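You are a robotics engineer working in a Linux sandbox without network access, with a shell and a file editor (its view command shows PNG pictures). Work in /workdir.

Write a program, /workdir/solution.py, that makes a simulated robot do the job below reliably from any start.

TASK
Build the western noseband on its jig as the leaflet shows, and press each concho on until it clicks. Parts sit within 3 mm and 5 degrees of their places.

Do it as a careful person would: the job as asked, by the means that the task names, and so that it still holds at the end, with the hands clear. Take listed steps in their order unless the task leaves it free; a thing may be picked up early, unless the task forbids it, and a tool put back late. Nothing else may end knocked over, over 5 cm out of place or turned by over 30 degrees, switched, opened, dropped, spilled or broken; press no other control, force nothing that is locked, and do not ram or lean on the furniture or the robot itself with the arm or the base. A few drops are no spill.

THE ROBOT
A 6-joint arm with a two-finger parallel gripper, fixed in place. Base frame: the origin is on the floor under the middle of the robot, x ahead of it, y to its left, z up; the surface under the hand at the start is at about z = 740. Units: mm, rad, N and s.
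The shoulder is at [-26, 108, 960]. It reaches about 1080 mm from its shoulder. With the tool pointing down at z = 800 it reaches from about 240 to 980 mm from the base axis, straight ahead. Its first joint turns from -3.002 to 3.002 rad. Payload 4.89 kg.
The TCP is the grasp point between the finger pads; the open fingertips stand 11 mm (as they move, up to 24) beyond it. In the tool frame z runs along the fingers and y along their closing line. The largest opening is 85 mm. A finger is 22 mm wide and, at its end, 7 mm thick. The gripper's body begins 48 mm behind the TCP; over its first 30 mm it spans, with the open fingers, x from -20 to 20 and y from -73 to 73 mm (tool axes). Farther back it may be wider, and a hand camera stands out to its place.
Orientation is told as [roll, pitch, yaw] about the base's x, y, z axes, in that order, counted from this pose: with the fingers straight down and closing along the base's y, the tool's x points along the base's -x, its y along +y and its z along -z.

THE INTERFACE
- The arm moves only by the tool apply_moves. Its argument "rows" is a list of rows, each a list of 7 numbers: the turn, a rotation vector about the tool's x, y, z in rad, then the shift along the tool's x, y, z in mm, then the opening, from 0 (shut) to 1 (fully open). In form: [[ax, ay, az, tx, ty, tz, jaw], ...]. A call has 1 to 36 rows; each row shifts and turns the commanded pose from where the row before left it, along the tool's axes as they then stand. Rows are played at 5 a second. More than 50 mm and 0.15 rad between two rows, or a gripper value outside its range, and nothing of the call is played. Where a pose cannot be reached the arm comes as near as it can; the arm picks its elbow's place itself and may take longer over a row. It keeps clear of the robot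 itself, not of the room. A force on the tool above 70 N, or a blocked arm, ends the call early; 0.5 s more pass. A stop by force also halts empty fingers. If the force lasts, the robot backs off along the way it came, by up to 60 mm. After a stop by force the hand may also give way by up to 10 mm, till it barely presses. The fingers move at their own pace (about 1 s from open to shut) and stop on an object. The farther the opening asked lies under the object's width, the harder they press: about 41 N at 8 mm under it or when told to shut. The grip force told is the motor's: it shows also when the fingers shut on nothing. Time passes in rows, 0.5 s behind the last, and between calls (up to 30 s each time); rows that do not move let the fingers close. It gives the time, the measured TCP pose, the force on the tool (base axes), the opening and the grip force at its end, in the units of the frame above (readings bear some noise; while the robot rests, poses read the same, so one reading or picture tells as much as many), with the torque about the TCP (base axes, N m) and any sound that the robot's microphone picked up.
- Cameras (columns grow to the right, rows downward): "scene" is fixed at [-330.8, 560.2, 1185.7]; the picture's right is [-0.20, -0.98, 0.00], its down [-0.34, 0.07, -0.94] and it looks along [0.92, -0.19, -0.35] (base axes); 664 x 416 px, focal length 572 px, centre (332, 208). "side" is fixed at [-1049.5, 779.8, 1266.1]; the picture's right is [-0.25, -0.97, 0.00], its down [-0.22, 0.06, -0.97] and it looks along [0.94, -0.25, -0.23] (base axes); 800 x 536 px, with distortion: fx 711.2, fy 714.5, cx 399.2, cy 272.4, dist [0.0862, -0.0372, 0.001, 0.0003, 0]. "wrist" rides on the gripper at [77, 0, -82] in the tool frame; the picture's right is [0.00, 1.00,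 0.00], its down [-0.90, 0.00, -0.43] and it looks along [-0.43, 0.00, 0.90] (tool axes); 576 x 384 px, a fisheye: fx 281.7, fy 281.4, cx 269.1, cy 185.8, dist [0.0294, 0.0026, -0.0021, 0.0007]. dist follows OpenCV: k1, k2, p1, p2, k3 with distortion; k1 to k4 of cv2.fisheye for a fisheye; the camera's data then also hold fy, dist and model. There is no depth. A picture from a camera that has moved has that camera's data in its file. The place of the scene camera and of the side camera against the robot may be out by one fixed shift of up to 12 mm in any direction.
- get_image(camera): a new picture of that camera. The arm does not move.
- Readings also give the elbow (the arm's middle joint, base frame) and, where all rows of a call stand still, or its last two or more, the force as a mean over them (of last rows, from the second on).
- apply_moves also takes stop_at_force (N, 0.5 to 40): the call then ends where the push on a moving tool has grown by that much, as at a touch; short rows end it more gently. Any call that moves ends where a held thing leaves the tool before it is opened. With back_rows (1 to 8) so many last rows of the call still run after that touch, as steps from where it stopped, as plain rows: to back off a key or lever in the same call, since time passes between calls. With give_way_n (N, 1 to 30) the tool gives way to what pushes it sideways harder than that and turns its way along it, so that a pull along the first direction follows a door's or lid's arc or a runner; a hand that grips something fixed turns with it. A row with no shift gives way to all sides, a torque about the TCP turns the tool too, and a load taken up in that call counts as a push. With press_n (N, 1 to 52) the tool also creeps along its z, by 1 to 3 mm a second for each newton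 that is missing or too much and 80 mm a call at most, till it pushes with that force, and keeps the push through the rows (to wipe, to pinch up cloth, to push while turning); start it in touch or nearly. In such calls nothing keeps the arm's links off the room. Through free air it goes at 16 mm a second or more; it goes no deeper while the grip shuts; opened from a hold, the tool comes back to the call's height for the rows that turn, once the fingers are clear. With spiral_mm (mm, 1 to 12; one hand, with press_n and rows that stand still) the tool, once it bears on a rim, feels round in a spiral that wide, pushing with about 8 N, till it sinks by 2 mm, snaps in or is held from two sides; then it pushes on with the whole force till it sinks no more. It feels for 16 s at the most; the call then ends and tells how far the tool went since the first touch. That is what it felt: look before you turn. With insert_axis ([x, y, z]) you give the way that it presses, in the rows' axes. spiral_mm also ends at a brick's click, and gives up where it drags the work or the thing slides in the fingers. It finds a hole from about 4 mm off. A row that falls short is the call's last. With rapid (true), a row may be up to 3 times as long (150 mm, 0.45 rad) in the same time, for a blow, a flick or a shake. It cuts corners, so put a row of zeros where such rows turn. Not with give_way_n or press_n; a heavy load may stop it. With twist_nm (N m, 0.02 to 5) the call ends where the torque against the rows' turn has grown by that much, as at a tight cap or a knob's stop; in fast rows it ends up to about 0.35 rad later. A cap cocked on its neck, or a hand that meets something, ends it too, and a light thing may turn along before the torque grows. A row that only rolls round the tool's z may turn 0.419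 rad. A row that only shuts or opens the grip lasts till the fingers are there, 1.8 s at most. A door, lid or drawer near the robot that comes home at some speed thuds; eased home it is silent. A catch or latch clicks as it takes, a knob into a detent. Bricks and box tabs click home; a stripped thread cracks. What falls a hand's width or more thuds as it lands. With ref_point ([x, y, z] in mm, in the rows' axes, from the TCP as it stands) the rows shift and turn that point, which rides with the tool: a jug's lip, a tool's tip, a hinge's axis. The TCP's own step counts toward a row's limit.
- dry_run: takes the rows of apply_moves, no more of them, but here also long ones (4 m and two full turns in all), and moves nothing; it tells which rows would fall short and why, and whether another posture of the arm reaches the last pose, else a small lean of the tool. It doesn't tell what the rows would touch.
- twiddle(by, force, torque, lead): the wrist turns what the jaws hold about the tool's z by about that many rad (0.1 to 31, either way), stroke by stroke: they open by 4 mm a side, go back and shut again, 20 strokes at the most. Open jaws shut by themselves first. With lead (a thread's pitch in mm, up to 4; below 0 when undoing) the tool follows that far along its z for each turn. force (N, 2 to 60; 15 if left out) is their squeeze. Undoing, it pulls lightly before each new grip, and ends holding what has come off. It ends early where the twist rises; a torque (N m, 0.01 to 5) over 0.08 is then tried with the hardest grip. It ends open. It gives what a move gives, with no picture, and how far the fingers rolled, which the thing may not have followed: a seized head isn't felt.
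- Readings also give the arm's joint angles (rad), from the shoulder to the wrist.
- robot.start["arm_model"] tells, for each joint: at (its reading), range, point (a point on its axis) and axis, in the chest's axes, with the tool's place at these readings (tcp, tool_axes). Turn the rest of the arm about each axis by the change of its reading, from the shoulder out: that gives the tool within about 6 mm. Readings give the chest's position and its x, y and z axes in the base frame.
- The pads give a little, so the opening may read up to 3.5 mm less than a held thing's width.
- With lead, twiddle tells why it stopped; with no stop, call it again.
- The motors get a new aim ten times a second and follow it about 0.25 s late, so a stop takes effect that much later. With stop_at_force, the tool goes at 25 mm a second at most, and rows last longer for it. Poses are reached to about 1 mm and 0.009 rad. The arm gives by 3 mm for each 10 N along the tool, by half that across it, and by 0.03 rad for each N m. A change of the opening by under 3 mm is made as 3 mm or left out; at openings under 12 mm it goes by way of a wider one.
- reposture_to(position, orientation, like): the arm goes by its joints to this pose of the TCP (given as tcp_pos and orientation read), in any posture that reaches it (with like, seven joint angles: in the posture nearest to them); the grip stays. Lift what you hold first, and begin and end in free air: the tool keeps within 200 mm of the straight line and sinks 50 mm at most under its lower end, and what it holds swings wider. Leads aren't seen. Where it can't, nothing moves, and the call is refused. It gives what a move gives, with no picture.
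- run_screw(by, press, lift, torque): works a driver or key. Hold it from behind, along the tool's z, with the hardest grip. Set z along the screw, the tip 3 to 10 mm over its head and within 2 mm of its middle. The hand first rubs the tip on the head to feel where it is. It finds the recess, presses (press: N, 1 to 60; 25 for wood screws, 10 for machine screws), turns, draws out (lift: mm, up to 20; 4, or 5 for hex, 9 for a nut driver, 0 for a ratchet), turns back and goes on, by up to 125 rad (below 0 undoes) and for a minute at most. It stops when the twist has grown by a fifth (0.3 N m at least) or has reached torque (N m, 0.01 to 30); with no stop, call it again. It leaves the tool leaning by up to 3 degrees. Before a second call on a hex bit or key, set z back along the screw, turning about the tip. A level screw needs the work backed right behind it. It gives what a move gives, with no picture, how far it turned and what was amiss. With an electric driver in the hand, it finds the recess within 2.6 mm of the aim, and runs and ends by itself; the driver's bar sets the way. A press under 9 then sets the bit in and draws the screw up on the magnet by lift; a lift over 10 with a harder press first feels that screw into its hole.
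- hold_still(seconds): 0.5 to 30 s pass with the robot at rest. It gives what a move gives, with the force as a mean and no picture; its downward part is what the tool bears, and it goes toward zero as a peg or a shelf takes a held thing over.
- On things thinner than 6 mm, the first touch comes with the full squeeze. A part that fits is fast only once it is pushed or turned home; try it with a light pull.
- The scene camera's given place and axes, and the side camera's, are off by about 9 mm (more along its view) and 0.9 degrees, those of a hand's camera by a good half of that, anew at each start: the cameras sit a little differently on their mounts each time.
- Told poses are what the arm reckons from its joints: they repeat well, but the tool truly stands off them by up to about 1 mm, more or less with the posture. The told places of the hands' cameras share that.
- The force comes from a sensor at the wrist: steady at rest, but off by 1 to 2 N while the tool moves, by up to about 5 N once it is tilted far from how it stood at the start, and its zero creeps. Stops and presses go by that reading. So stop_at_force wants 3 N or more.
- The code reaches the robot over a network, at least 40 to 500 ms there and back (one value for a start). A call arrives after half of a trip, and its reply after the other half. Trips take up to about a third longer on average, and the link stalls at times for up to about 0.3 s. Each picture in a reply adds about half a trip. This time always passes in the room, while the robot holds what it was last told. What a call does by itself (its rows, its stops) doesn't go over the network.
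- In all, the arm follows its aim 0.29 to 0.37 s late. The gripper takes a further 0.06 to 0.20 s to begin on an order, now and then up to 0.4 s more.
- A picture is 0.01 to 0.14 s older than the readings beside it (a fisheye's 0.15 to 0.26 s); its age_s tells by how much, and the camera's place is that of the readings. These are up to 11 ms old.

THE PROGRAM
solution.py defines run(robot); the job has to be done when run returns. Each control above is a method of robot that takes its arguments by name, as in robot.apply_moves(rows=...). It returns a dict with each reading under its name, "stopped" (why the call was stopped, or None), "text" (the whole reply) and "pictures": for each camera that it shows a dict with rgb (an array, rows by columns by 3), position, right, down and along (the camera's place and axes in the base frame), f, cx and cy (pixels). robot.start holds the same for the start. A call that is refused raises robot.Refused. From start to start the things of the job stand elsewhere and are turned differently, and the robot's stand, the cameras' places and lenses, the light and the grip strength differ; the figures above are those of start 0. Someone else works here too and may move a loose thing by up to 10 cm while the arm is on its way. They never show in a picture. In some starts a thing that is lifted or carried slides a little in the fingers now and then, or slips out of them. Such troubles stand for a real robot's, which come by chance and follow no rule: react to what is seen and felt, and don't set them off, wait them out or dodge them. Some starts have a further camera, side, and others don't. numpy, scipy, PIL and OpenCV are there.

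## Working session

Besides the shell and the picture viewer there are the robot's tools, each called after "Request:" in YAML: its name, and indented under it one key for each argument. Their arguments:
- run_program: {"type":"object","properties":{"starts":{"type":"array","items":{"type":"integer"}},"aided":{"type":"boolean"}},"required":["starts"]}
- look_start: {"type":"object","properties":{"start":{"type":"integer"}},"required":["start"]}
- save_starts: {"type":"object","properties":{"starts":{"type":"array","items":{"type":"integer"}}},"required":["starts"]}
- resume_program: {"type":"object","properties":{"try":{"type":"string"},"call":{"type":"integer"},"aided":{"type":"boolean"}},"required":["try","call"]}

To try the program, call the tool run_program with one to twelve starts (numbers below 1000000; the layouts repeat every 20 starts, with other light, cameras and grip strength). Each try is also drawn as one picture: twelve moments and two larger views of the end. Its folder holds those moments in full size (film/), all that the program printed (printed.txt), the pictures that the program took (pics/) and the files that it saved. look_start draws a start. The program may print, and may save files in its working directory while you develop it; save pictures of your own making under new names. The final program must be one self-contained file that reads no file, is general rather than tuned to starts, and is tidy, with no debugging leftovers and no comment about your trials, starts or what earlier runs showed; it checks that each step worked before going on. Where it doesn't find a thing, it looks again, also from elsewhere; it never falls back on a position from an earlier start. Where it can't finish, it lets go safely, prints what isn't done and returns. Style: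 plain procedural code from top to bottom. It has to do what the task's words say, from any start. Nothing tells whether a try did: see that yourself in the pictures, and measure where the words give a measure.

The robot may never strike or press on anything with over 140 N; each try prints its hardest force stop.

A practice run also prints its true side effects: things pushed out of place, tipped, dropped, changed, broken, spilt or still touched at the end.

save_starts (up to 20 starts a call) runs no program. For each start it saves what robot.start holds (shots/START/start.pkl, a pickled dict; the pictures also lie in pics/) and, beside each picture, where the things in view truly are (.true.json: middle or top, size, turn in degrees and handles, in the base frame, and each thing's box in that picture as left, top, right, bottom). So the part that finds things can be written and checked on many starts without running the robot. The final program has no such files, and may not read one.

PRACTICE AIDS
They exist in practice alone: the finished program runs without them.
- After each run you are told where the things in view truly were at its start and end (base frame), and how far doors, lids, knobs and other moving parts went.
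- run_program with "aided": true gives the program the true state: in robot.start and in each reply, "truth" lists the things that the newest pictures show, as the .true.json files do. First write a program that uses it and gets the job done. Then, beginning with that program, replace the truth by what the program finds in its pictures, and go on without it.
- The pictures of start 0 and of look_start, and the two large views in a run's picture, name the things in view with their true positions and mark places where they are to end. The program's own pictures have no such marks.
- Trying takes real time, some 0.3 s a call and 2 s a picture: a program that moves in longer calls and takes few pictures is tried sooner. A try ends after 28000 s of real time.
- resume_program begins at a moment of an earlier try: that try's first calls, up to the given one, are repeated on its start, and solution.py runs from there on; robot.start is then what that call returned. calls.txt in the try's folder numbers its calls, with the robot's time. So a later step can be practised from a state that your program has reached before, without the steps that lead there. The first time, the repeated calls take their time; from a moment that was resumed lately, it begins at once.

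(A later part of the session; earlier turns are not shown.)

```bash
cd /workdir && ls && wc -l src/*.py && cat src/a_head.py src/b_shapes.py src/c_arm.py
```

```text
__pycache__
build.sh
cal0.pkl
cal1.py
cam.py
dev.py
devhead.py
lib0.py
lib1.py
mont.py
off.py
pics
runs
shots
show.py
solution.py
src
start0
stats.py
t1.py
t2.py
t3.py
t4.py
t5.py
t6.py
t7.py
t8.py
t9.py
truth.py
v
x1.py
x2.py
x3.py
x4.py
xfull.py
   88 src/a_head.py
  111 src/b_shapes.py
   92 src/c_arm.py
  278 src/d_vision.py
  224 src/e_find.py
  210 src/f_handle.py
   51 src/g_job.py
 1054 total
"""Builds the western noseband on its jig, guided by the hand camera and by touch.

Lengths are in mm and angles in rad. A pose is a pair (position, rotation matrix) in the base frame.
A part's own frame has its origin under its hole, x along the noseband and z up.
"""
from collections import namedtuple
from types import SimpleNamespace

import cv2
import numpy as np
from scipy.interpolate import CubicSpline
from scipy.ndimage import map_coordinates
from scipy.optimize import least_squares
from scipy.spatial.transform import Rotation

UP = np.array([0.0, 0.0, 1.0])
BENCH_Z = 740.0
BOARD, STAND, JIG_HEIGHT = 9.0, 17.5, 20.0
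POCKETS = (-112, -60, 0, 60, 112)
POST_LYING = np.radians(109)
FULL_OPEN = 85.0

# The leaflet's steps: the part, its place along the jig and the height of its underside over the jig's top.
Step = namedtuple("Step", "name along height")
STEPS = [Step(name, along, height) for name, places, height in (
    ("post", POCKETS, -3), ("black strap", [0], 0), ("tan strap", [0], 3),
    ("diamond", [0], 6), ("black rosette", [-60, 60], 6),
    ("dee clip", [-112, 112], 6), ("natural rosette", [0], 9), ("red rosette", [-60, 60], 9),
    ("star concho", [0], 12), ("silver concho", [-60, 60], 12), ("brass concho", [-112, 112], 12),
) for along in places]


class Mishap(Exception):
    """Something went wrong that another attempt may put right."""


class Trouble(Exception):
    """The job cannot go on."""


# ---------------------------------------------------------------- geometry

def turn_z(angle):
    return Rotation.from_euler("z", angle).as_matrix()


def wrap(angle, period=2 * np.pi):
    return (angle + period / 2) % period - period / 2


def yaw_of(rot):
    return np.arctan2(rot[1, 0], rot[0, 0])


def flat(angle):
    return np.array([np.cos(angle), np.sin(angle), 0.0])


def compose(pose, inner):
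    return pose[0] + pose[1] @ inner[0], pose[1] @ inner[1]


def relative(pose, frame):
    return (pose[0] - frame[0]) @ frame[1], frame[1].T @ pose[1]


def lean_of(rot):
    return np.arccos(np.clip(rot[2, 2], -1, 1))


def swing(direction):
    """The least rotation that takes the vertical to a direction."""
    axis = np.cross(UP, direction)
    return Rotation.from_rotvec(axis / (np.linalg.norm(axis) + 1e-12) * np.arccos(np.clip(direction[2], -1, 1))).as_matrix()


def twist_of(rot):
    return yaw_of(swing(rot[:, 2]).T @ rot)


def nearest_yaw(yaw, period, wanted):
    return wanted + wrap(yaw - wanted, period) if period else wanted


def apart(one, other):
    return np.linalg.norm(one[:2] - other[:2])


# ---------------------------------------------------------------- shapes of the parts

def circle(radius, x=0.0, lobes=0, depth=0.0):
    angle = np.linspace(0, 2 * np.pi, 360, endpoint=False)
    radii = radius - depth * (1 - np.abs(np.cos(lobes * (angle - np.pi / 2) / 2)))
    return np.stack([x + radii * np.cos(angle), radii * np.sin(angle)], 1)


def box(x0, x1, half_width):
    return np.array([[x0, -half_width], [x1, -half_width], [x1, half_width], [x0, half_width]], float)


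def star(rays, tip, valley):
    angle = np.pi / 2 + np.arange(2 * rays) * np.pi / rays
    return np.tile([tip, valley], rays)[:, None] * np.stack([np.cos(angle), np.sin(angle)], 1)


def strap(inset):
    half_width = CubicSpline([0, 30, 60, 90, 110, 119], [37.1, 35.2, 29.7, 22.1, 16.8, 15.1], bc_type="clamped")
    x = np.linspace(0, 119, 35)
    corner = np.linspace(np.pi / 2, 0, 8)
    quarter = np.vstack([np.stack([x, half_width(x) - inset * np.hypot(1, half_width(x, 1))], 1),
                         [124.5, 7.1] + (8 - inset) * np.stack([np.cos(corner), np.sin(corner)], 1)])
    half = np.vstack([quarter[::-1], quarter[1:] * [-1, 1]])
    return np.vstack([half, -half])


def rim(outline, z, face=1, wall=1, step=1.5):
    """Points along a closed outline: place, tangent and the normals of the two faces that meet there."""
    closed = np.vstack([outline, outline[:1]])
    length = np.r_[0, np.cumsum(np.linalg.norm(np.diff(closed, axis=0), axis=1))]
    marks = np.linspace(0, length[-1], max(16, int(length[-1] / step)), endpoint=False) + step / 2
    at = lambda s: np.stack([np.interp(s % length[-1], length, closed[:, k]) for k in (0, 1)] + [z + 0 * s], 1)
    tangent = at(marks + 0.3) - at(marks - 0.3)
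    tangent /= np.linalg.norm(tangent, axis=1, keepdims=True)
    return np.stack([at(marks), tangent, 0 * tangent + face * UP, wall * np.cross(tangent, UP)], 1)


def slab(outline, height, step=1.5):
    return [rim(outline, height, step=step), rim(outline, 0, face=-1, step=step)]


def marks(z, *outlines, step=1.0):
    return [rim(outline, z, wall=0, step=step) for outline in outlines]


def part(colour, outline, height, edges, width, period, across=np.pi / 2, grip_x=0.0):
    """period: turn after which it looks the same; across, width, grip_x: the line along which it is gripped."""
    return SimpleNamespace(colour=colour, outline=outline, size=np.linalg.norm(outline, axis=1).max(), height=height,
                           edges=np.vstack(edges), width=width, period=period, across=across, grip_x=grip_x)


def strap_part(colour, inset, stitches=()):
    holes = [circle(3, x) for x in POCKETS]
    edges = slab(strap(inset), 3, 3) + marks(3, *holes) + marks(3, *map(strap, stitches), step=4)
    return part(colour, strap(inset), 3, edges, 74.2 - 2 * inset, np.pi)


def rosette(colour, radius):
    outline = circle(radius, lobes=18, depth=radius / 10.5)
    edges = [rim(outline, 3, step=0.8), rim(outline, 0, face=-1)] + marks(3, circle(3))
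    return part(colour, outline, 3, edges, 2 * radius, np.pi / 9, across=None)


def concho(colour, radius, face, pattern, period):
    edges = [rim(circle(radius), 5.5), rim(circle(radius), 0, face=-1)] + marks(8, circle(face), pattern, step=0.8)
    return part(colour, circle(radius), 8, edges, 2 * radius, period, across=None)


RHOMBUS = np.array([[34.9, 0], [0, 28.7], [-34.9, 0], [0, -28.7]])
DEE_BLOCK = box(-13.5, 22.5, 11.5)
DEE_RING = np.vstack([[[21, -14.3]], circle(14.3, 28)[np.r_[270:360:10, 0:91:10]], [[21, 14.3]]])
DEE_GAP = np.vstack([[[23, -11.3]], circle(11.3, 28)[np.r_[270:360:10, 0:91:10]], [[23, 11.3]]])
DEE_BOW = np.vstack([DEE_RING, DEE_GAP[::-1]])
JIG_TOP = box(-143.3, 143.3, 50.3)
PARTS = {
    "jig": part("white", np.vstack([JIG_TOP, JIG_TOP[:1], strap(-2), strap(-2)[:1]]), 0, marks(0, JIG_TOP, step=4), 104, np.pi),
    "post": part("brass", circle(8), 2.5, slab(circle(7.9), 2.3, 0.8), 5, 0, across=None),
    "black strap": strap_part("black", 0),
    "tan strap": strap_part("tan", 1.5, stitches=(4.4, 5.8)),
    "diamond": part("teal", RHOMBUS, 3, slab(RHOMBUS, 3) + marks(3, circle(3)), 44.3, np.pi,
                    across=np.arctan2(34.9, 28.7)),
    "black rosette": rosette("black", 21),
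    "red rosette": rosette("red", 17),
    "natural rosette": rosette("natural", 20),
    "dee clip": part("grey", np.vstack([DEE_BLOCK[:2], DEE_BOW, DEE_BLOCK[2:]]), 6,
                     slab(DEE_BLOCK, 6, 1) + marks(6, circle(3), step=0.6) + marks(3, DEE_BOW),
                     23, 2 * np.pi, grip_x=2.0),
    "star concho": concho("grey", 15.7, 13.1, star(5, 12.9, 5.4), 2 * np.pi / 5),
    "silver concho": concho("grey", 12.2, 9.7, star(12, 9.5, 6.7), np.pi / 6),
    "brass concho": concho("brass", 9.3, 6.9, circle(4.7), 0),
}
EMPTY_JIG = np.vstack([PARTS["jig"].edges] + marks(0, *[circle(8.25, x) for x in POCKETS], step=2))
FLANGE = PARTS["post"].edges[::2, 0]
SHANK = np.vstack([np.c_[circle(radius)[::45], np.full(8, z)] for radius, z in ((2.5, 2.5), (2.5, 16), (0.7, 20))])


def post_edges(viewpoint):
    """The flange's rims and the shank's silhouette, as seen from a point in the post's frame."""
    sight = (viewpoint - 10 * UP) / np.linalg.norm(viewpoint - 10 * UP)
    side = np.cross(UP, sight) / (np.hypot(*sight[:2]) + 1e-9)
    profile = lambda z, way: way * np.interp(z, [16, 20], [2.35, 0.7]) * side + z * UP
    shank = [[profile(z, way), (profile(z + 0.1, way) - profile(z, way)) / 0.1, sight, sight]
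             for z in np.arange(3, 19.8, 0.6) for way in (1, -1)]
    return np.vstack([PARTS["post"].edges, shank])


def edges_of(name):
    return post_edges if name == "post" else PARTS[name].edges


# ---------------------------------------------------------------- the arm

HAND_DOWN = np.diag([-1.0, 1.0, -1.0])
arm = SimpleNamespace()


def pointing(yaw, pitch=0.0):
    """The tool's axes when it faces along yaw, its camera behind it. Pitch swings the fingers toward the camera."""
    return Rotation.from_euler("yz", [pitch, yaw]).as_matrix() @ HAND_DOWN


def heading(position):
    return np.arctan2(position[1] - arm.pivot[1], position[0] - arm.pivot[0])


def attitude(position, rot):
    """The tool's lean, as two angles in its own level axes, and its yaw within the range of the wrist."""
    yaw = nearest_yaw(twist_of(rot @ HAND_DOWN), 2 * np.pi, heading(position) - 0.2)
    return np.r_[Rotation.from_matrix(turn_z(-yaw) @ rot @ HAND_DOWN).as_rotvec()[:2], yaw]


def measured():
    rot = Rotation.from_euler("xyz", arm.reading["orientation"]).as_matrix() @ HAND_DOWN
    return np.array(arm.reading["tcp_pos"], float) + arm.bias, rot


def rows_to(position, rot, step):
    start, end = attitude(arm.position, arm.rot), attitude(position, rot)
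    count = int(np.ceil(max(np.linalg.norm(position - arm.position) / step, np.linalg.norm(end - start) / 0.13, 1)))
    rows, before = [], arm.rot
    for *lean, yaw in np.linspace(start, end, count + 1)[1:]:
        after = turn_z(yaw) @ Rotation.from_rotvec([*lean, 0]).as_matrix() @ HAND_DOWN
        turn, shift = Rotation.from_matrix(before.T @ after).as_rotvec(), (position - arm.position) / count @ before
        rows.append(np.r_[turn, shift, arm.opening / FULL_OPEN].tolist())
        before = after
    return rows


def move(position=None, rot=None, opening=None, step=40.0, rest=0, touch=None):
    """Moves in a straight line; what is left out stays as it is. Tells whether a touch of that force ended the move."""
    start = arm.position
    position, rot = start if position is None else position, arm.rot if rot is None else rot
    arm.opening = arm.opening if opening is None else min(opening, FULL_OPEN)
    rows = rows_to(position, rot, step) + rest * [[0.0] * 6 + [arm.opening / FULL_OPEN]]
    for first in range(0, len(rows), 36):
        arm.reading = arm.robot.apply_moves(rows=rows[first:first + 36], **({"stop_at_force": touch} if touch else {}))
        arm.clicked |= any(sound in arm.reading["text"] for sound in ("snap", "click"))
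        if arm.reading["stopped"]:
            break
    stopped = arm.reading["stopped"] or ""
    arm.position, arm.rot = position, rot
    if touch and "force" in stopped:
        way = (position - start) / np.linalg.norm(position - start)
        arm.position = start + way * (way @ (measured()[0] - start))
    elif stopped or "out of reach" in arm.reading["text"]:
        arm.position, arm.rot = measured()
    if arm.load and ("left the tool" in stopped or arm.reading["gripper_width"] < 2):
        raise Mishap("the part slipped out of the fingers")
    if stopped and not touch:
        raise Mishap("the arm was stopped: " + stopped)
    return bool(stopped)


def settle(position, tolerance=0.4, tries=3):
    """Nudges the tool until it reads the wanted place."""
    for _ in range(tries):
        miss = position - measured()[0]
        if np.linalg.norm(miss * [1, 1, 0.5]) < tolerance:
            return
        arm.position = position - 0.8 * miss
        move(position, rest=1)


def reachable(position, rot):
    return "fall short" not in arm.robot.dry_run(rows=rows_to(position, rot, 100.0))["text"]


def look():
    data = arm.robot.get_image(camera="wrist")["pictures"]["wrist"]
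    pic = read_picture(data, arm.reading["gripper_width"], arm.load)
    arm.bias = arm.bias + 0.3 * (tool_pose(pic)[0] - measured()[0])
    return pic


def wake(robot):
    arm.robot, arm.reading, arm.bias = robot, robot.start, np.zeros(3)
    arm.pivot = np.array(robot.start["arm_model"]["point"][0][:2])
    arm.position, arm.rot = measured()
    arm.opening, arm.load, arm.clicked = FULL_OPEN, [], False
    eye.error, eye.cast = np.zeros(6), None
```

```bash
cd /workdir && cat src/d_vision.py src/e_find.py
```

```text
# ---------------------------------------------------------------- the hand camera

# Log ratios of red and of blue to green, after white balance.
SWATCHES = [("bench", -0.22, -0.09), ("bench", -0.32, -0.10), ("wood", 0.13, -0.25), ("wood", 0.19, -0.38),
            ("natural", 0.24, -0.28), ("natural", 0.32, -0.38), ("tan", 0.65, -0.56), ("tan", 0.50, -0.40),
            ("red", 1.10, -0.10), ("red", 0.55, -0.03), ("teal", -0.90, 0.03), ("grey", -0.01, 0.03),
            ("grey", 0.08, 0.0), ("brass", 0.19, -0.66), ("brass", 0.30, -1.10), ("brass", 0.02, -0.45)]

MOUNT = np.array([77.0, 0.0, -82.0]), Rotation.from_euler("zy", [90, -25.5], degrees=True).as_matrix()
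eye = SimpleNamespace()


def finger_reach(opening):
    """How far the fingertips stand beyond the TCP."""
    return np.sqrt(57.15 ** 2 - (opening / 2 - 6) ** 2) - 33.15


def read_picture(data, opening, load=()):
    axes = Rotation.from_matrix(np.stack([data["right"], data["down"], data["along"]], 1)).as_matrix()
    rgb = data["rgb"].astype(np.float32)
    soft = cv2.GaussianBlur(rgb, (0, 0), 0.8)
    red, green, blue = cv2.split(soft)
    contrast = cv2.merge([soft.mean(2), 1.5 * (red - green), blue - green])
    pic = SimpleNamespace(told=(np.array(data["position"], float), axes), opening=opening, load=load, rgb=soft, colours=None,
                          contrast=contrast / (0.5 + cv2.GaussianBlur(soft.mean(2), (0, 0), 6)[..., None] / 200),
                          focal=np.array([data["f"], data.get("fy", data["f"])]),
                          centre=np.array([data["cx"], data["cy"]]), dist=np.array(data["dist"], float))
    return pic


def camera_pose(pic, error=None):
    error = eye.error if error is None else error
    position, axes = pic.told
    return position + axes @ error[:3], axes @ Rotation.from_rotvec(error[3:]).as_matrix()


def tool_pose(pic):
    rot = pic.told[1] @ MOUNT[1].T
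    return pic.told[0] - rot @ MOUNT[0], rot


def project(pic, points, error=None):
    position, axes = camera_pose(pic, error)
    local = (points - position) @ axes
    radius = np.hypot(local[..., 0], local[..., 1]) + 1e-9
    angle = np.arctan2(radius, local[..., 2])
    bent = angle * np.polyval([*pic.dist[::-1], 1], np.minimum(angle, 1.4) ** 2)
    return pic.centre + pic.focal * local[..., :2] * (bent / radius)[..., None]


def clear_view(pic, past_load=True):
    """Mask of the pixels that the hand, and what it holds, leave free."""
    mask = np.zeros(pic.rgb.shape[:2], np.uint8)
    cv2.circle(mask, tuple(pic.centre.astype(int).tolist()), int(1.05 * pic.focal[0]), 1, -1)
    position, rot = tool_pose(pic)
    tip, pad = finger_reach(pic.opening), pic.opening / 2
    finger = [(12.5, pad - 0.7, pad + 9, tip + 0.7), (12.5, pad - 0.7, pad + 18, tip - 38)]
    knuckle = [(20, pad + 1, pad + 40, tip - 33), (20, 2, 75, -56), (38, 0, 75, -66)]
    hand = [position + np.array([[sx * x, sy * y, z] for x, *ys, z in solid for y in ys for sx in (1, -1)]) @ rot.T
            for solid in (finger, knuckle) for sy in (1, -1)]
    for points in hand + [position + load @ rot.T for load in pic.load if past_load]:
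        points = np.vstack([points, (points[:, None] + points[None]).reshape(-1, 3) / 2])
        cv2.fillConvexPoly(mask, cv2.convexHull(project(pic, points).round().astype(np.int32)), 0)
    mask[:2] = mask[-2:] = mask[:, :2] = mask[:, -2:] = 0
    return mask


def chroma(rgb):
    logs = np.log(rgb + 3)
    return logs[..., [0, 2]] - logs[..., 1:2], logs.mean(-1)


def balance_white(pics):
    """The bench's green tells the colour cast of the light."""
    ratios = np.vstack([chroma(pic.rgb)[0][(clear_view(pic) > 0) & (pic.rgb[..., 1] > 50)] for pic in pics])
    green = ratios[(ratios[:, 0] < -0.09) & (ratios[:, 1] < -0.04)]
    if len(green) < 2000:
        raise Trouble("the bench is not in view")
    eye.cast = np.median(green, 0) - SWATCHES[0][1:]


def colour_map(pic, colour):
    """Which pixels of a picture show a colour."""
    if pic.colours is None:
        ratios, level = chroma(pic.rgb)
        nearest = np.argmin([((ratios - eye.cast - swatch[1:]) ** 2).sum(-1) for swatch in SWATCHES], 0)
        masks = {name: np.isin(nearest, [k for k, swatch in enumerate(SWATCHES) if swatch[0] == name])
                 for name in {swatch[0] for swatch in SWATCHES}}
        free = clear_view(pic) > 0
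        level -= np.median(np.r_[level[masks["bench"] & free] + 0.75, level[masks["wood"] & free] + 0.4, 5.0])
        pic.colours = dict(masks, white=masks["grey"] & (level > -0.55), black=masks["grey"] & (level < -0.95),
                           ground=masks["bench"] | masks["wood"])
    return pic.colours[colour].astype(np.float32)


def sample(image, pixels):
    return cv2.remap(image, pixels.astype(np.float32), None, cv2.INTER_LINEAR)


def plan_view(pics, colours, grid):
    """Maps of colours on a level grid, each spot from the picture that sees it most steeply, and of what was seen."""
    best, maps = np.full(grid.shape[:2], 0.45), np.zeros((len(colours) + 1, *grid.shape[:2]), np.float32)
    for pic in pics:
        pixels, sight = project(pic, grid), camera_pose(pic)[0] - grid
        steepness = sight[..., 2] / np.linalg.norm(sight, axis=-1) * sample(clear_view(pic), pixels)
        layers = [sample(colour_map(pic, colour), pixels) for colour in colours] + [np.ones_like(maps[0])]
        maps, best = np.where(steepness > best, layers, maps), np.maximum(best, steepness)
    return maps


def spot(name, pics, centre, reach, on_ground=True):
    """Rough poses of a kind of part with its top at the height of centre, as (score, pose), the best first.

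    on_ground: only what has bench or board all round it counts.
    """
    shape = PARTS[name]
    pitch = max(1.0, shape.size / 35, min(reach / 200, shape.size / 6))
    steps = np.arange(-reach - shape.size, reach + shape.size, pitch)
    grid = np.stack(np.broadcast_arrays(centre[0] + steps, centre[1] + steps[:, None], centre[2]), -1)
    own, ground, seen = plan_view(pics, (shape.colour, "ground"), grid)
    half = int(shape.size / pitch) + 7
    yaws = [0.0] if shape.across is None else np.arange(0, shape.period, max(7 / shape.size, 0.06))
    scores = []
    for yaw in yaws:
        body = np.zeros((2 * half + 1,) * 2, np.uint8)
        corners = (16 * (half + shape.outline @ turn_z(yaw)[:2, :2].T / pitch)).astype(np.int32)
        hull = cv2.fillConvexPoly(body.copy(), cv2.convexHull(corners), 1, shift=4)
        cv2.fillPoly(body, [corners], 1, shift=4)
        gap = cv2.distanceTransform(1 - hull, cv2.DIST_L2, 5)
        score = 1.0
        for image, kernel in ((own, body), (ground if on_ground else seen - own, (gap > 1.5) & (gap < 4.5))):
            kernel = (kernel / kernel.sum()).astype(np.float32)
            share, known = (cv2.filter2D(layer, -1, kernel, borderType=cv2.BORDER_CONSTANT) for layer in (image, seen))
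            score = score * share / np.maximum(known, 0.8)
        scores.append(score)
    best, which = np.max(scores, 0), np.argmax(scores, 0)
    best[np.abs(grid - centre).max(-1) > reach] = 0
    found = []
    while best.max() > 0.25 and len(found) < 10:
        index = np.unravel_index(best.argmax(), best.shape)
        found.append((best[index], (grid[index] - shape.height * UP, turn_z(yaws[which[index]]))))
        best[np.linalg.norm(grid - grid[index], axis=-1) < shape.size + 8] = 0
    return found


def triangulate(pics, points):
    """Where the lines of sight meet that run from each picture's camera through its point."""
    normal, pull = np.zeros((3, 3)), np.zeros(3)
    for pic, point in zip(pics, points):
        sight = point - camera_pose(pic)[0]
        across = np.eye(3) - np.outer(sight, sight) / (sight @ sight)
        normal, pull = normal + across, pull + across @ point
    return np.linalg.solve(normal, pull)


def spot_post(pics, centre):
    """Rough poses of a post near centre, whether it stands, leans or lies, the best first."""
    steps = np.arange(-16, 16.1, 1.0)
    grid = centre + np.stack(np.meshgrid(steps, steps, np.arange(-16, 26.0)), -1).reshape(len(steps), -1, 3)
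    rots = [turn_z(yaw) @ swing(np.array([np.sin(lean), 0, np.cos(lean)]))
            for lean, count in ((0, 1), (0.4, 6), (0.75, 12), (1.3, 14), (1.9, 18))
            for yaw in np.arange(count) * 2 * np.pi / count]
    scores = np.zeros((len(rots), *grid.shape[:2]))
    for pic in pics:
        middle = project(pic, centre)
        crop = lambda image: cv2.getRectSubPix(image, (241, 241), tuple(middle.tolist()))
        free = crop(clear_view(pic).astype(np.float32))
        shine = free * crop(colour_map(pic, "brass") + 0.5 * colour_map(pic, "white"))
        pixels = project(pic, grid) - middle + 120
        for score, rot in zip(scores, rots):
            body = np.zeros((91, 91), np.uint8)
            for solid in (FLANGE, SHANK):
                corners = project(pic, centre + (solid - 6 * UP) @ rot.T) - middle + 45
                cv2.fillConvexPoly(body, cv2.convexHull((16 * corners).astype(np.int32)), 1, shift=4)
            ring = cv2.dilate(body, np.ones((11, 11))) - body
            score += sample(cv2.filter2D(shine, -1, body / body.sum() - ring / ring.sum()), pixels)
    scores = scores.reshape(len(rots), -1)
    order = np.argsort(-scores.max(1))
    return [(grid.reshape(-1, 3)[scores[k].argmax()] - 6 * rots[k][:, 2], rots[k])
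            for k in dict.fromkeys([*order[:3], 0]) if scores[k].max() > 0.25 * len(pics)]


def colour_share(pic, name, pose):
    """How much of a part's top face, where it would be seen, has the part's colour."""
    shape = PARTS[name]
    points = np.vstack([np.c_[shape.outline * scale, np.full(len(shape.outline), shape.height)] for scale in (0.5, 0.8)])
    points = np.vstack([points, SHANK * [0.3, 0.3, 0.8]]) if name == "post" else points
    pixels = project(pic, pose[0] + points @ pose[1].T)[None]
    shown = sample(clear_view(pic, False), pixels)
    return (shown * sample(colour_map(pic, shape.colour), pixels)).sum() / max(shown.sum(), 1)


def edges_in(pic, edges, pose, error=None):
    """Where a model's edges fall in a picture: pixels, normals there, and which edges face the camera."""
    position, rot = pose
    viewpoint = (camera_pose(pic, error)[0] - position) @ rot
    if callable(edges):
        edges = edges(viewpoint)
    sight = viewpoint - edges[:, 0]
    sight /= np.linalg.norm(sight, axis=1, keepdims=True)
    facing = np.maximum((sight * edges[:, 2]).sum(1), (sight * edges[:, 3]).sum(1)) > 0.15
    pixels, ahead = project(pic, position + np.stack([edges[:, 0], edges[:, 0] + 0.1 * edges[:, 1]]) @ rot.T, error)
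    along = (ahead - pixels) / (np.linalg.norm(ahead - pixels, axis=1, keepdims=True) + 1e-9)
    return pixels, along[:, ::-1] * [1, -1], facing


def edge_candidates(pic, pixels, normals, span):
    """The strongest colour edges across each model point: their offsets in pixels and strengths from 0 to 1."""
    offsets = np.arange(-span, span + 0.1, 0.5)
    at = (pixels[:, None] + normals[:, None] * offsets[:, None]).astype(np.float32)
    profile = cv2.remap(pic.contrast, at, None, cv2.INTER_CUBIC, borderMode=cv2.BORDER_REPLICATE)
    slope = np.linalg.norm(profile[:, 2:] - profile[:, :-2], axis=-1)
    left, middle, right = slope[:, :-2], slope[:, 1:-1], slope[:, 2:]
    peaks = np.where((middle > left) & (middle >= right), middle, 0)
    places = offsets[2:-2] + 0.25 * (right - left) / np.maximum(2 * middle - left - right, 1e-6)
    order = np.argsort(-peaks, 1)[:, :5]
    peaks = np.take_along_axis(peaks, order, 1)
    return np.take_along_axis(places, order, 1), peaks ** 2 / (peaks ** 2 + 5.0 ** 2)


def match_edges(pics, masks, outline_at, spread):
    """Finds the parameters, within about their spread of zero, that lay a model's edges on those in the pictures.

    outline_at(pic, parameters) gives what edges_in gives. Returns the parameters and, for each
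    picture, the share of the model's edges that were found.
    """
    free = np.diag(spread)[:, np.asarray(spread) > 0]
    state = np.zeros(free.shape[1])
    for wide in (True, False, False):
        slopes, places, strengths, owner = [], [], [], []
        for k, (pic, mask) in enumerate(zip(pics, masks)):
            pixels, normals, shown = outline_at(pic, free @ state)
            shown &= map_coordinates(mask, pixels.T[::-1], order=0) > 0
            if not shown.any():
                continue
            moved = [outline_at(pic, free @ (state + step))[0] - pixels for step in 0.01 * np.eye(len(state))]
            slopes.append(np.einsum("kij,ij->ik", moved, normals)[shown] / 0.01)
            span = np.clip(2.2 * np.linalg.norm(slopes[-1], axis=1).max(), 5, 40) if wide else 4
            place, strength = edge_candidates(pic, pixels[shown], normals[shown], span)
            places.append(place), strengths.append(strength), owner.append(np.full(len(place), k))
        if not slopes:
            return free @ state, np.zeros(len(pics))
        slopes, places, strengths, owner = map(np.concatenate, (slopes, places, strengths, owner))

        def agree(trials, blur):
            misses = places - (trials @ slopes.T)[..., None]
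            weights = strengths * np.exp(-0.5 * (misses / blur) ** 2)
            pick = weights.argmax(-1)[..., None]
            return np.take_along_axis(weights, pick, -1)[..., 0], np.take_along_axis(misses, pick, -1)[..., 0]

        trials, blurs = np.zeros((1, len(state))), [1.0, 0.8, 0.7]
        if wide:
            coarse = max(1.5, 0.4 * np.linalg.norm(slopes, axis=1).mean())
            trials = np.vstack([trials, 0.8 * np.random.default_rng(0).normal(size=(300, len(state)))])
            trials = trials[np.r_[0, np.argsort(-agree(trials, coarse)[0].sum(1))[:15]]]
            blurs = np.geomspace(coarse, 0.8, 10)
        for blur in blurs:
            weights, misses = agree(trials, blur)
            normal = np.einsum("ti,ij,ik->tjk", weights, slopes, slopes, optimize=True) + 4 * np.eye(len(state))
            pull = (weights * misses) @ slopes - 4 * (state + trials)
            trials = trials + np.linalg.solve(normal, pull[..., None])[..., 0]
        weights = agree(trials, 0.8)[0]
        best = (weights.sum(1) - 2 * ((state + trials) ** 2).sum(1)).argmax()
        state = state + trials[best]
    return free @ state, np.array([weights[best][owner == k].sum() / max(30, (owner == k).sum()) for k in range(len(pics))])


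def shifted(pose, change, axes=np.eye(3)):
    return pose[0] + axes @ change[:3], Rotation.from_rotvec(axes @ change[3:6]).as_matrix() @ pose[1]


def fit_pose(pics, edges, pose, spread, axes=np.eye(3), past_load=True):
    """Refines a pose; spread tells how far it may be off along and about the given axes."""
    outline_at = lambda pic, change: edges_in(pic, edges, shifted(pose, change, axes))
    change, support = match_edges(pics, [clear_view(pic, past_load) for pic in pics], outline_at, spread)
    return shifted(pose, change, axes), support


# ---------------------------------------------------------------- finding the jig and the parts

WORK_CENTRE, WORK_REACH = (560.0, 420.0), 520.0
job = SimpleNamespace()


def travel(position, rot=None, opening=None, rest=2):
    """Rises clear of everything on the bench, then goes to a place."""
    if arm.position[2] < job.bench + 66:
        move(np.r_[arm.position[:2], job.bench + 70], step=20)
    move(position, rot, opening, rest=rest)


def look_at(point, yaw, height, opening=None):
    """A picture with the tool at a height over the bench, as nearly above a point as the arm reaches."""
    excess = max(0, apart(point, arm.pivot) - 930 + height / 4)
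    travel(np.r_[point[:2], job.bench + height] - excess * flat(heading(point)), pointing(yaw), opening)
    return look()


def sweep(turn=0.0):
    """Pictures of the whole work area from well above it."""
    return [look_at(np.r_[arm.pivot, 0] + radius * flat(bearing), bearing, 200)
            for radius, bearings in ((560, (72, 50, 28, 6)), (780, (8, 26, 44, 62)))
            for bearing in np.radians(bearings) + turn]


def spot_jig(pics):
    found = spot("jig", pics, np.r_[WORK_CENTRE, job.bench + JIG_HEIGHT], WORK_REACH)
    return found[0][1] if found and found[0][0] > 0.55 else None


def calibrate(rough):
    """Finds how the hand camera really sits by looking at the jig from several sides. Returns the jig's pose, or None."""
    views = []
    for turn, pitch, distance in ((0, 0, 150), (-90, 0, 130), (-90, 20, 70), (0, -20, 80), (0, 25, 70),
                                  (90, 0, 80), (90, 0, 140)):
        rot = pointing(heading(rough[0]) + np.radians(turn), np.radians(pitch))
        move(rough[0] - distance * rot[:, 2], rot, rest=2)
        pic = look()
        seen, support = fit_pose([pic], EMPTY_JIG, rough, [9, 9, 8, 0.015, 0.015, 0.04])
        if support[0] < 0.5:
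            return None
        pixels, normals, shown = edges_in(pic, EMPTY_JIG, seen)
        shown &= sample(clear_view(pic), pixels[None])[0] > 0
        views.append((pic, EMPTY_JIG[shown, 0], pixels[shown], normals[shown]))
    jig_at = lambda guess: shifted(rough, np.r_[guess[:3], 0, 0, guess[3]])

    def misses(guess):
        position, rot = jig_at(guess)
        return np.concatenate([((project(pic, position + points @ rot.T, guess[4:]) - pixels) * normals).sum(1)
                               for pic, points, pixels, normals in views])

    guess = least_squares(misses, np.r_[0, 0, 0, 0, eye.error], x_scale="jac", loss="soft_l1").x
    pics = [view[0] for view in views]
    outline_at = lambda pic, change: edges_in(pic, EMPTY_JIG, jig_at(guess + change), (guess + change)[4:])
    change, support = match_edges(pics, [clear_view(pic) for pic in pics], outline_at,
                                  [1.5, 1.5, 1.5, 0.005, 1.5, 1.5, 1.5, 0.008, 0.008, 0.008])
    note("calibration", np.std(misses(guess)), (guess + change)[4:7], support)
    if support.min() < 0.6:
        return None
    eye.error = (guess + change)[4:]
    return jig_at(guess + change)


def find_front():
    """Turns the jig's frame so that its y axis points away from the side that bears the label."""
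    position, rot = job.jig
    rot = rot if rot[:, 1] @ flat(heading(position)) > 0 else rot @ turn_z(np.pi)
    pic = look_at(position - 70 * rot[:, 1], yaw_of(rot) + np.pi / 2, 85)
    along, down = np.meshgrid(np.arange(-120, 121, 1), np.arange(-13, -6))
    level = sample(pic.rgb.mean(2), project(pic, position + np.stack([along, 0 * along - 52, down], -1) @ rot.T))
    lettering = np.abs(level[:, 3:] - level[:, :-3]).mean(0)
    contrast = lettering[abs(along[0, 3:]) < 35].mean() / lettering[abs(along[0, 3:]) > 60].mean()
    note("front", contrast)
    job.jig = position, rot if contrast > 2 else rot @ turn_z(np.pi)


def survey():
    """Looks over the bench, calibrates the camera and finds the jig."""
    for turn in (0.0, 0.1, -0.1, 0.0):
        job.pics, job.leads = sweep(turn), {}
        balance_white(job.pics)
        rough = spot_jig(job.pics)
        job.jig = rough and calibrate(rough)
        if job.jig:
            job.bench = job.jig[0][2] - JIG_HEIGHT
            find_front()
            return
    raise Trouble("the jig was not found")


def jig_is_still(pic):
    jig, support = fit_pose([pic], PARTS["jig"].edges, job.jig, [1.5, 1.5, 0, 0, 0, 0.008])
    shift, turn = relative(jig, job.jig)
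    note("jig", shift, np.degrees(yaw_of(turn)), support)
    return support[0] > 0.55 and abs(shift[0]) < 1.5 and abs(shift[1]) + 112 * abs(yaw_of(turn)) < 1.0


def find_jig_again():
    for turn in (None, 0.0, 0.1):
        across = nearest_yaw(yaw_of(job.jig[1]) + np.pi / 2, np.pi, heading(job.jig[0]))
        pics = [look_at(job.jig[0] + shift * flat(across), across, 200) for shift in (-50, 50)] if turn is None else sweep(turn)
        rough = spot_jig(pics)
        if rough:
            rough = rough[0], turn_z(nearest_yaw(yaw_of(rough[1]), np.pi, yaw_of(job.jig[1])))
            pics = [look_at(rough[0] + shift * rough[1][:, 0], across, 130) for shift in (-70, 70)]
            jig, support = fit_pose(pics, PARTS["jig"].edges, rough, [4, 4, 0, 0, 0, 0.04])
            note("jig again", jig[0], np.degrees(yaw_of(jig[1])), support)
            if support.min() > 0.55:
                job.jig = jig
                return
    raise Trouble("the jig was moved and not found again")


def seat_of(step):
    outward = np.pi if step.name == "dee clip" and step.along < 0 else 0
    return compose(job.jig, (np.array([step.along, 0.0, step.height]), turn_z(outward)))


def is_built_in(name, position):
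    """Whether what shows at a place is a part of like colour that already sits on the jig."""
    return any(PARTS[step.name].colour == PARTS[name].colour and apart(seat_of(step)[0], position) < 9 for step in job.done)


def candidates(name, pics, centre, reach, on_ground=True):
    """Rough poses of the loose parts of a kind that show in pictures taken from well above."""
    shape = PARTS[name]
    centre = np.r_[centre[:2], job.bench + (BOARD if name == "post" else STAND) + shape.height]
    found = spot(name, pics, centre, reach, on_ground)
    if shape.across is None and len(pics) > 1:
        found += [hit for pic in pics for hit in spot(name, [pic], centre, reach, on_ground)]
    kept = []
    for score, pose in sorted(found, key=lambda hit: -hit[0]):
        if all(apart(pose[0], other[0]) > shape.size + 8 for _, other in kept) and not is_built_in(name, pose[0]):
            kept.append((score, pose))
    note("candidates", name, [(round(float(s), 2), *p[0][:2].astype(int).tolist()) for s, p in kept[:9]])
    return [pose for score, pose in kept[:9] if score > 0.45 * kept[0][0]]


def guesses(name, pics, rough):
    """Poses from which to start fitting a part that should lie near a rough pose."""
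    shape = PARTS[name]
    if name == "post":
        return spot_post(pics, rough[0] + 6 * rough[1][:, 2])
    poses, top = [rough], rough[0] + shape.height * UP
    for _ in range(2):
        hits = [spot(name, [pic], top, 22, on_ground=False)[:1] for pic in pics]
        if not all(hits):
            break
        top = triangulate(pics, [hit[0][1][0] + shape.height * UP for hit in hits])
        poses[1:] = [(top - shape.height * UP, max(hits, key=lambda hit: hit[0][0])[0][1][1] if shape.across else rough[1])]
    turns = np.arange(3) * shape.period / 3 if shape.period and not shape.across else [0]
    return [(position, rot @ turn_z(turn)) for position, rot in poses for turn in turns]


def best_fit(name, pics, starts):
    """The pose that suits the pictures best, and how well it does in the poorer of them."""
    shape = PARTS[name]
    turn = 0.06 if shape.across else shape.period / 6
    fits = []
    for start in starts:
        for lean in (0.12,) if lean_of(start[1]) > 0.05 else (0.0, min(0.12, 8 / shape.size)):
            pose, support = fit_pose(pics, edges_of(name), start, [2, 2, 2, lean, lean, turn], start[1])
            resting = lean == 0 or (name == "post" and abs(lean_of(pose[1]) - POST_LYING) < 0.1)
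            fits.append((support.mean() + 0.04 * resting, support.min(), pose))
    _, support, pose = max(fits, key=lambda fit: fit[0], default=(0, 0, None))
    return pose, support


def examine(name, rough, yaw):
    """Looks at a part from two sides, the second time along yaw. Returns its pose, or None if it is not there."""
    shape = PARTS[name]
    height, opening = (130, FULL_OPEN) if shape.size > 100 else (72, max(50, shape.width + 30))
    side = yaw + np.radians(75) * (1 if wrap(heading(rough[0]) - yaw) > 0 else -1)
    pics = [look_at(rough[0] - 35 * (name == "post") * flat(way), way, height, opening) for way in (side, yaw)]
    pose, support = best_fit(name, pics, guesses(name, pics, rough))
    if pose and support < 0.55 and name != "post":
        lean = min(0.45, 8 / shape.size)
        leaning = [shifted(pose, np.r_[0, 0, 0, lean * flat(way)]) for way in np.arange(6) * np.pi / 3]
        pose, support = best_fit(name, pics, [pose] + leaning)
    colour = pose and max(colour_share(pic, name, pose) for pic in pics)
    note("examine", name, pose and (pose[0], round(np.degrees(twist_of(pose[1])), 1), round(np.degrees(lean_of(pose[1])), 1)), support, colour)
    if support < 0.42 or colour < 0.4 or pose[0][2] < job.bench - 4 or is_built_in(name, pose[0]):
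        return None
    return pose


def leads(name, near):
    """Rough poses worth a close look: those round a place or known from before, then from new looks all over."""
    def around(point):
        pics = [look_at(point + shift * flat(heading(point)), heading(point), 190, FULL_OPEN) for shift in (-20, 60)]
        found = candidates(name, pics, point, 170, on_ground=apart(point, job.jig[0]) > 300)
        return sorted(found[:4], key=lambda pose: apart(pose[0], point))

    if near is not None:
        yield from around(near)
    for turn in (None, 0.0, 0.1, -0.1):
        if turn is not None:
            move(opening=FULL_OPEN)
            job.pics, job.leads = sweep(turn), {}
        if name not in job.leads:
            job.leads[name] = candidates(name, job.pics, WORK_CENTRE, WORK_REACH, on_ground=not turn)
            if name == "post":
                job.leads[name].sort(key=lambda pose: -heading(pose[0]))
        known = job.leads[name]
        for rank in range(len(known)):
            rough = known.pop(0)
            yield rough
            if turn is None and rank == 0:
                yield from around(rough[0])


def find(step, near=None):
    """The pose of a loose part for a step."""
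    for rough in leads(step.name, near):
        pose = examine(step.name, rough, grip_yaw(step, rough))
        if pose:
            known = job.leads.get(step.name, [])
            known[:] = [other for other in known if apart(other[0], pose[0]) > 16]
            return pose
    raise Trouble(f"no {step.name} was found")
```

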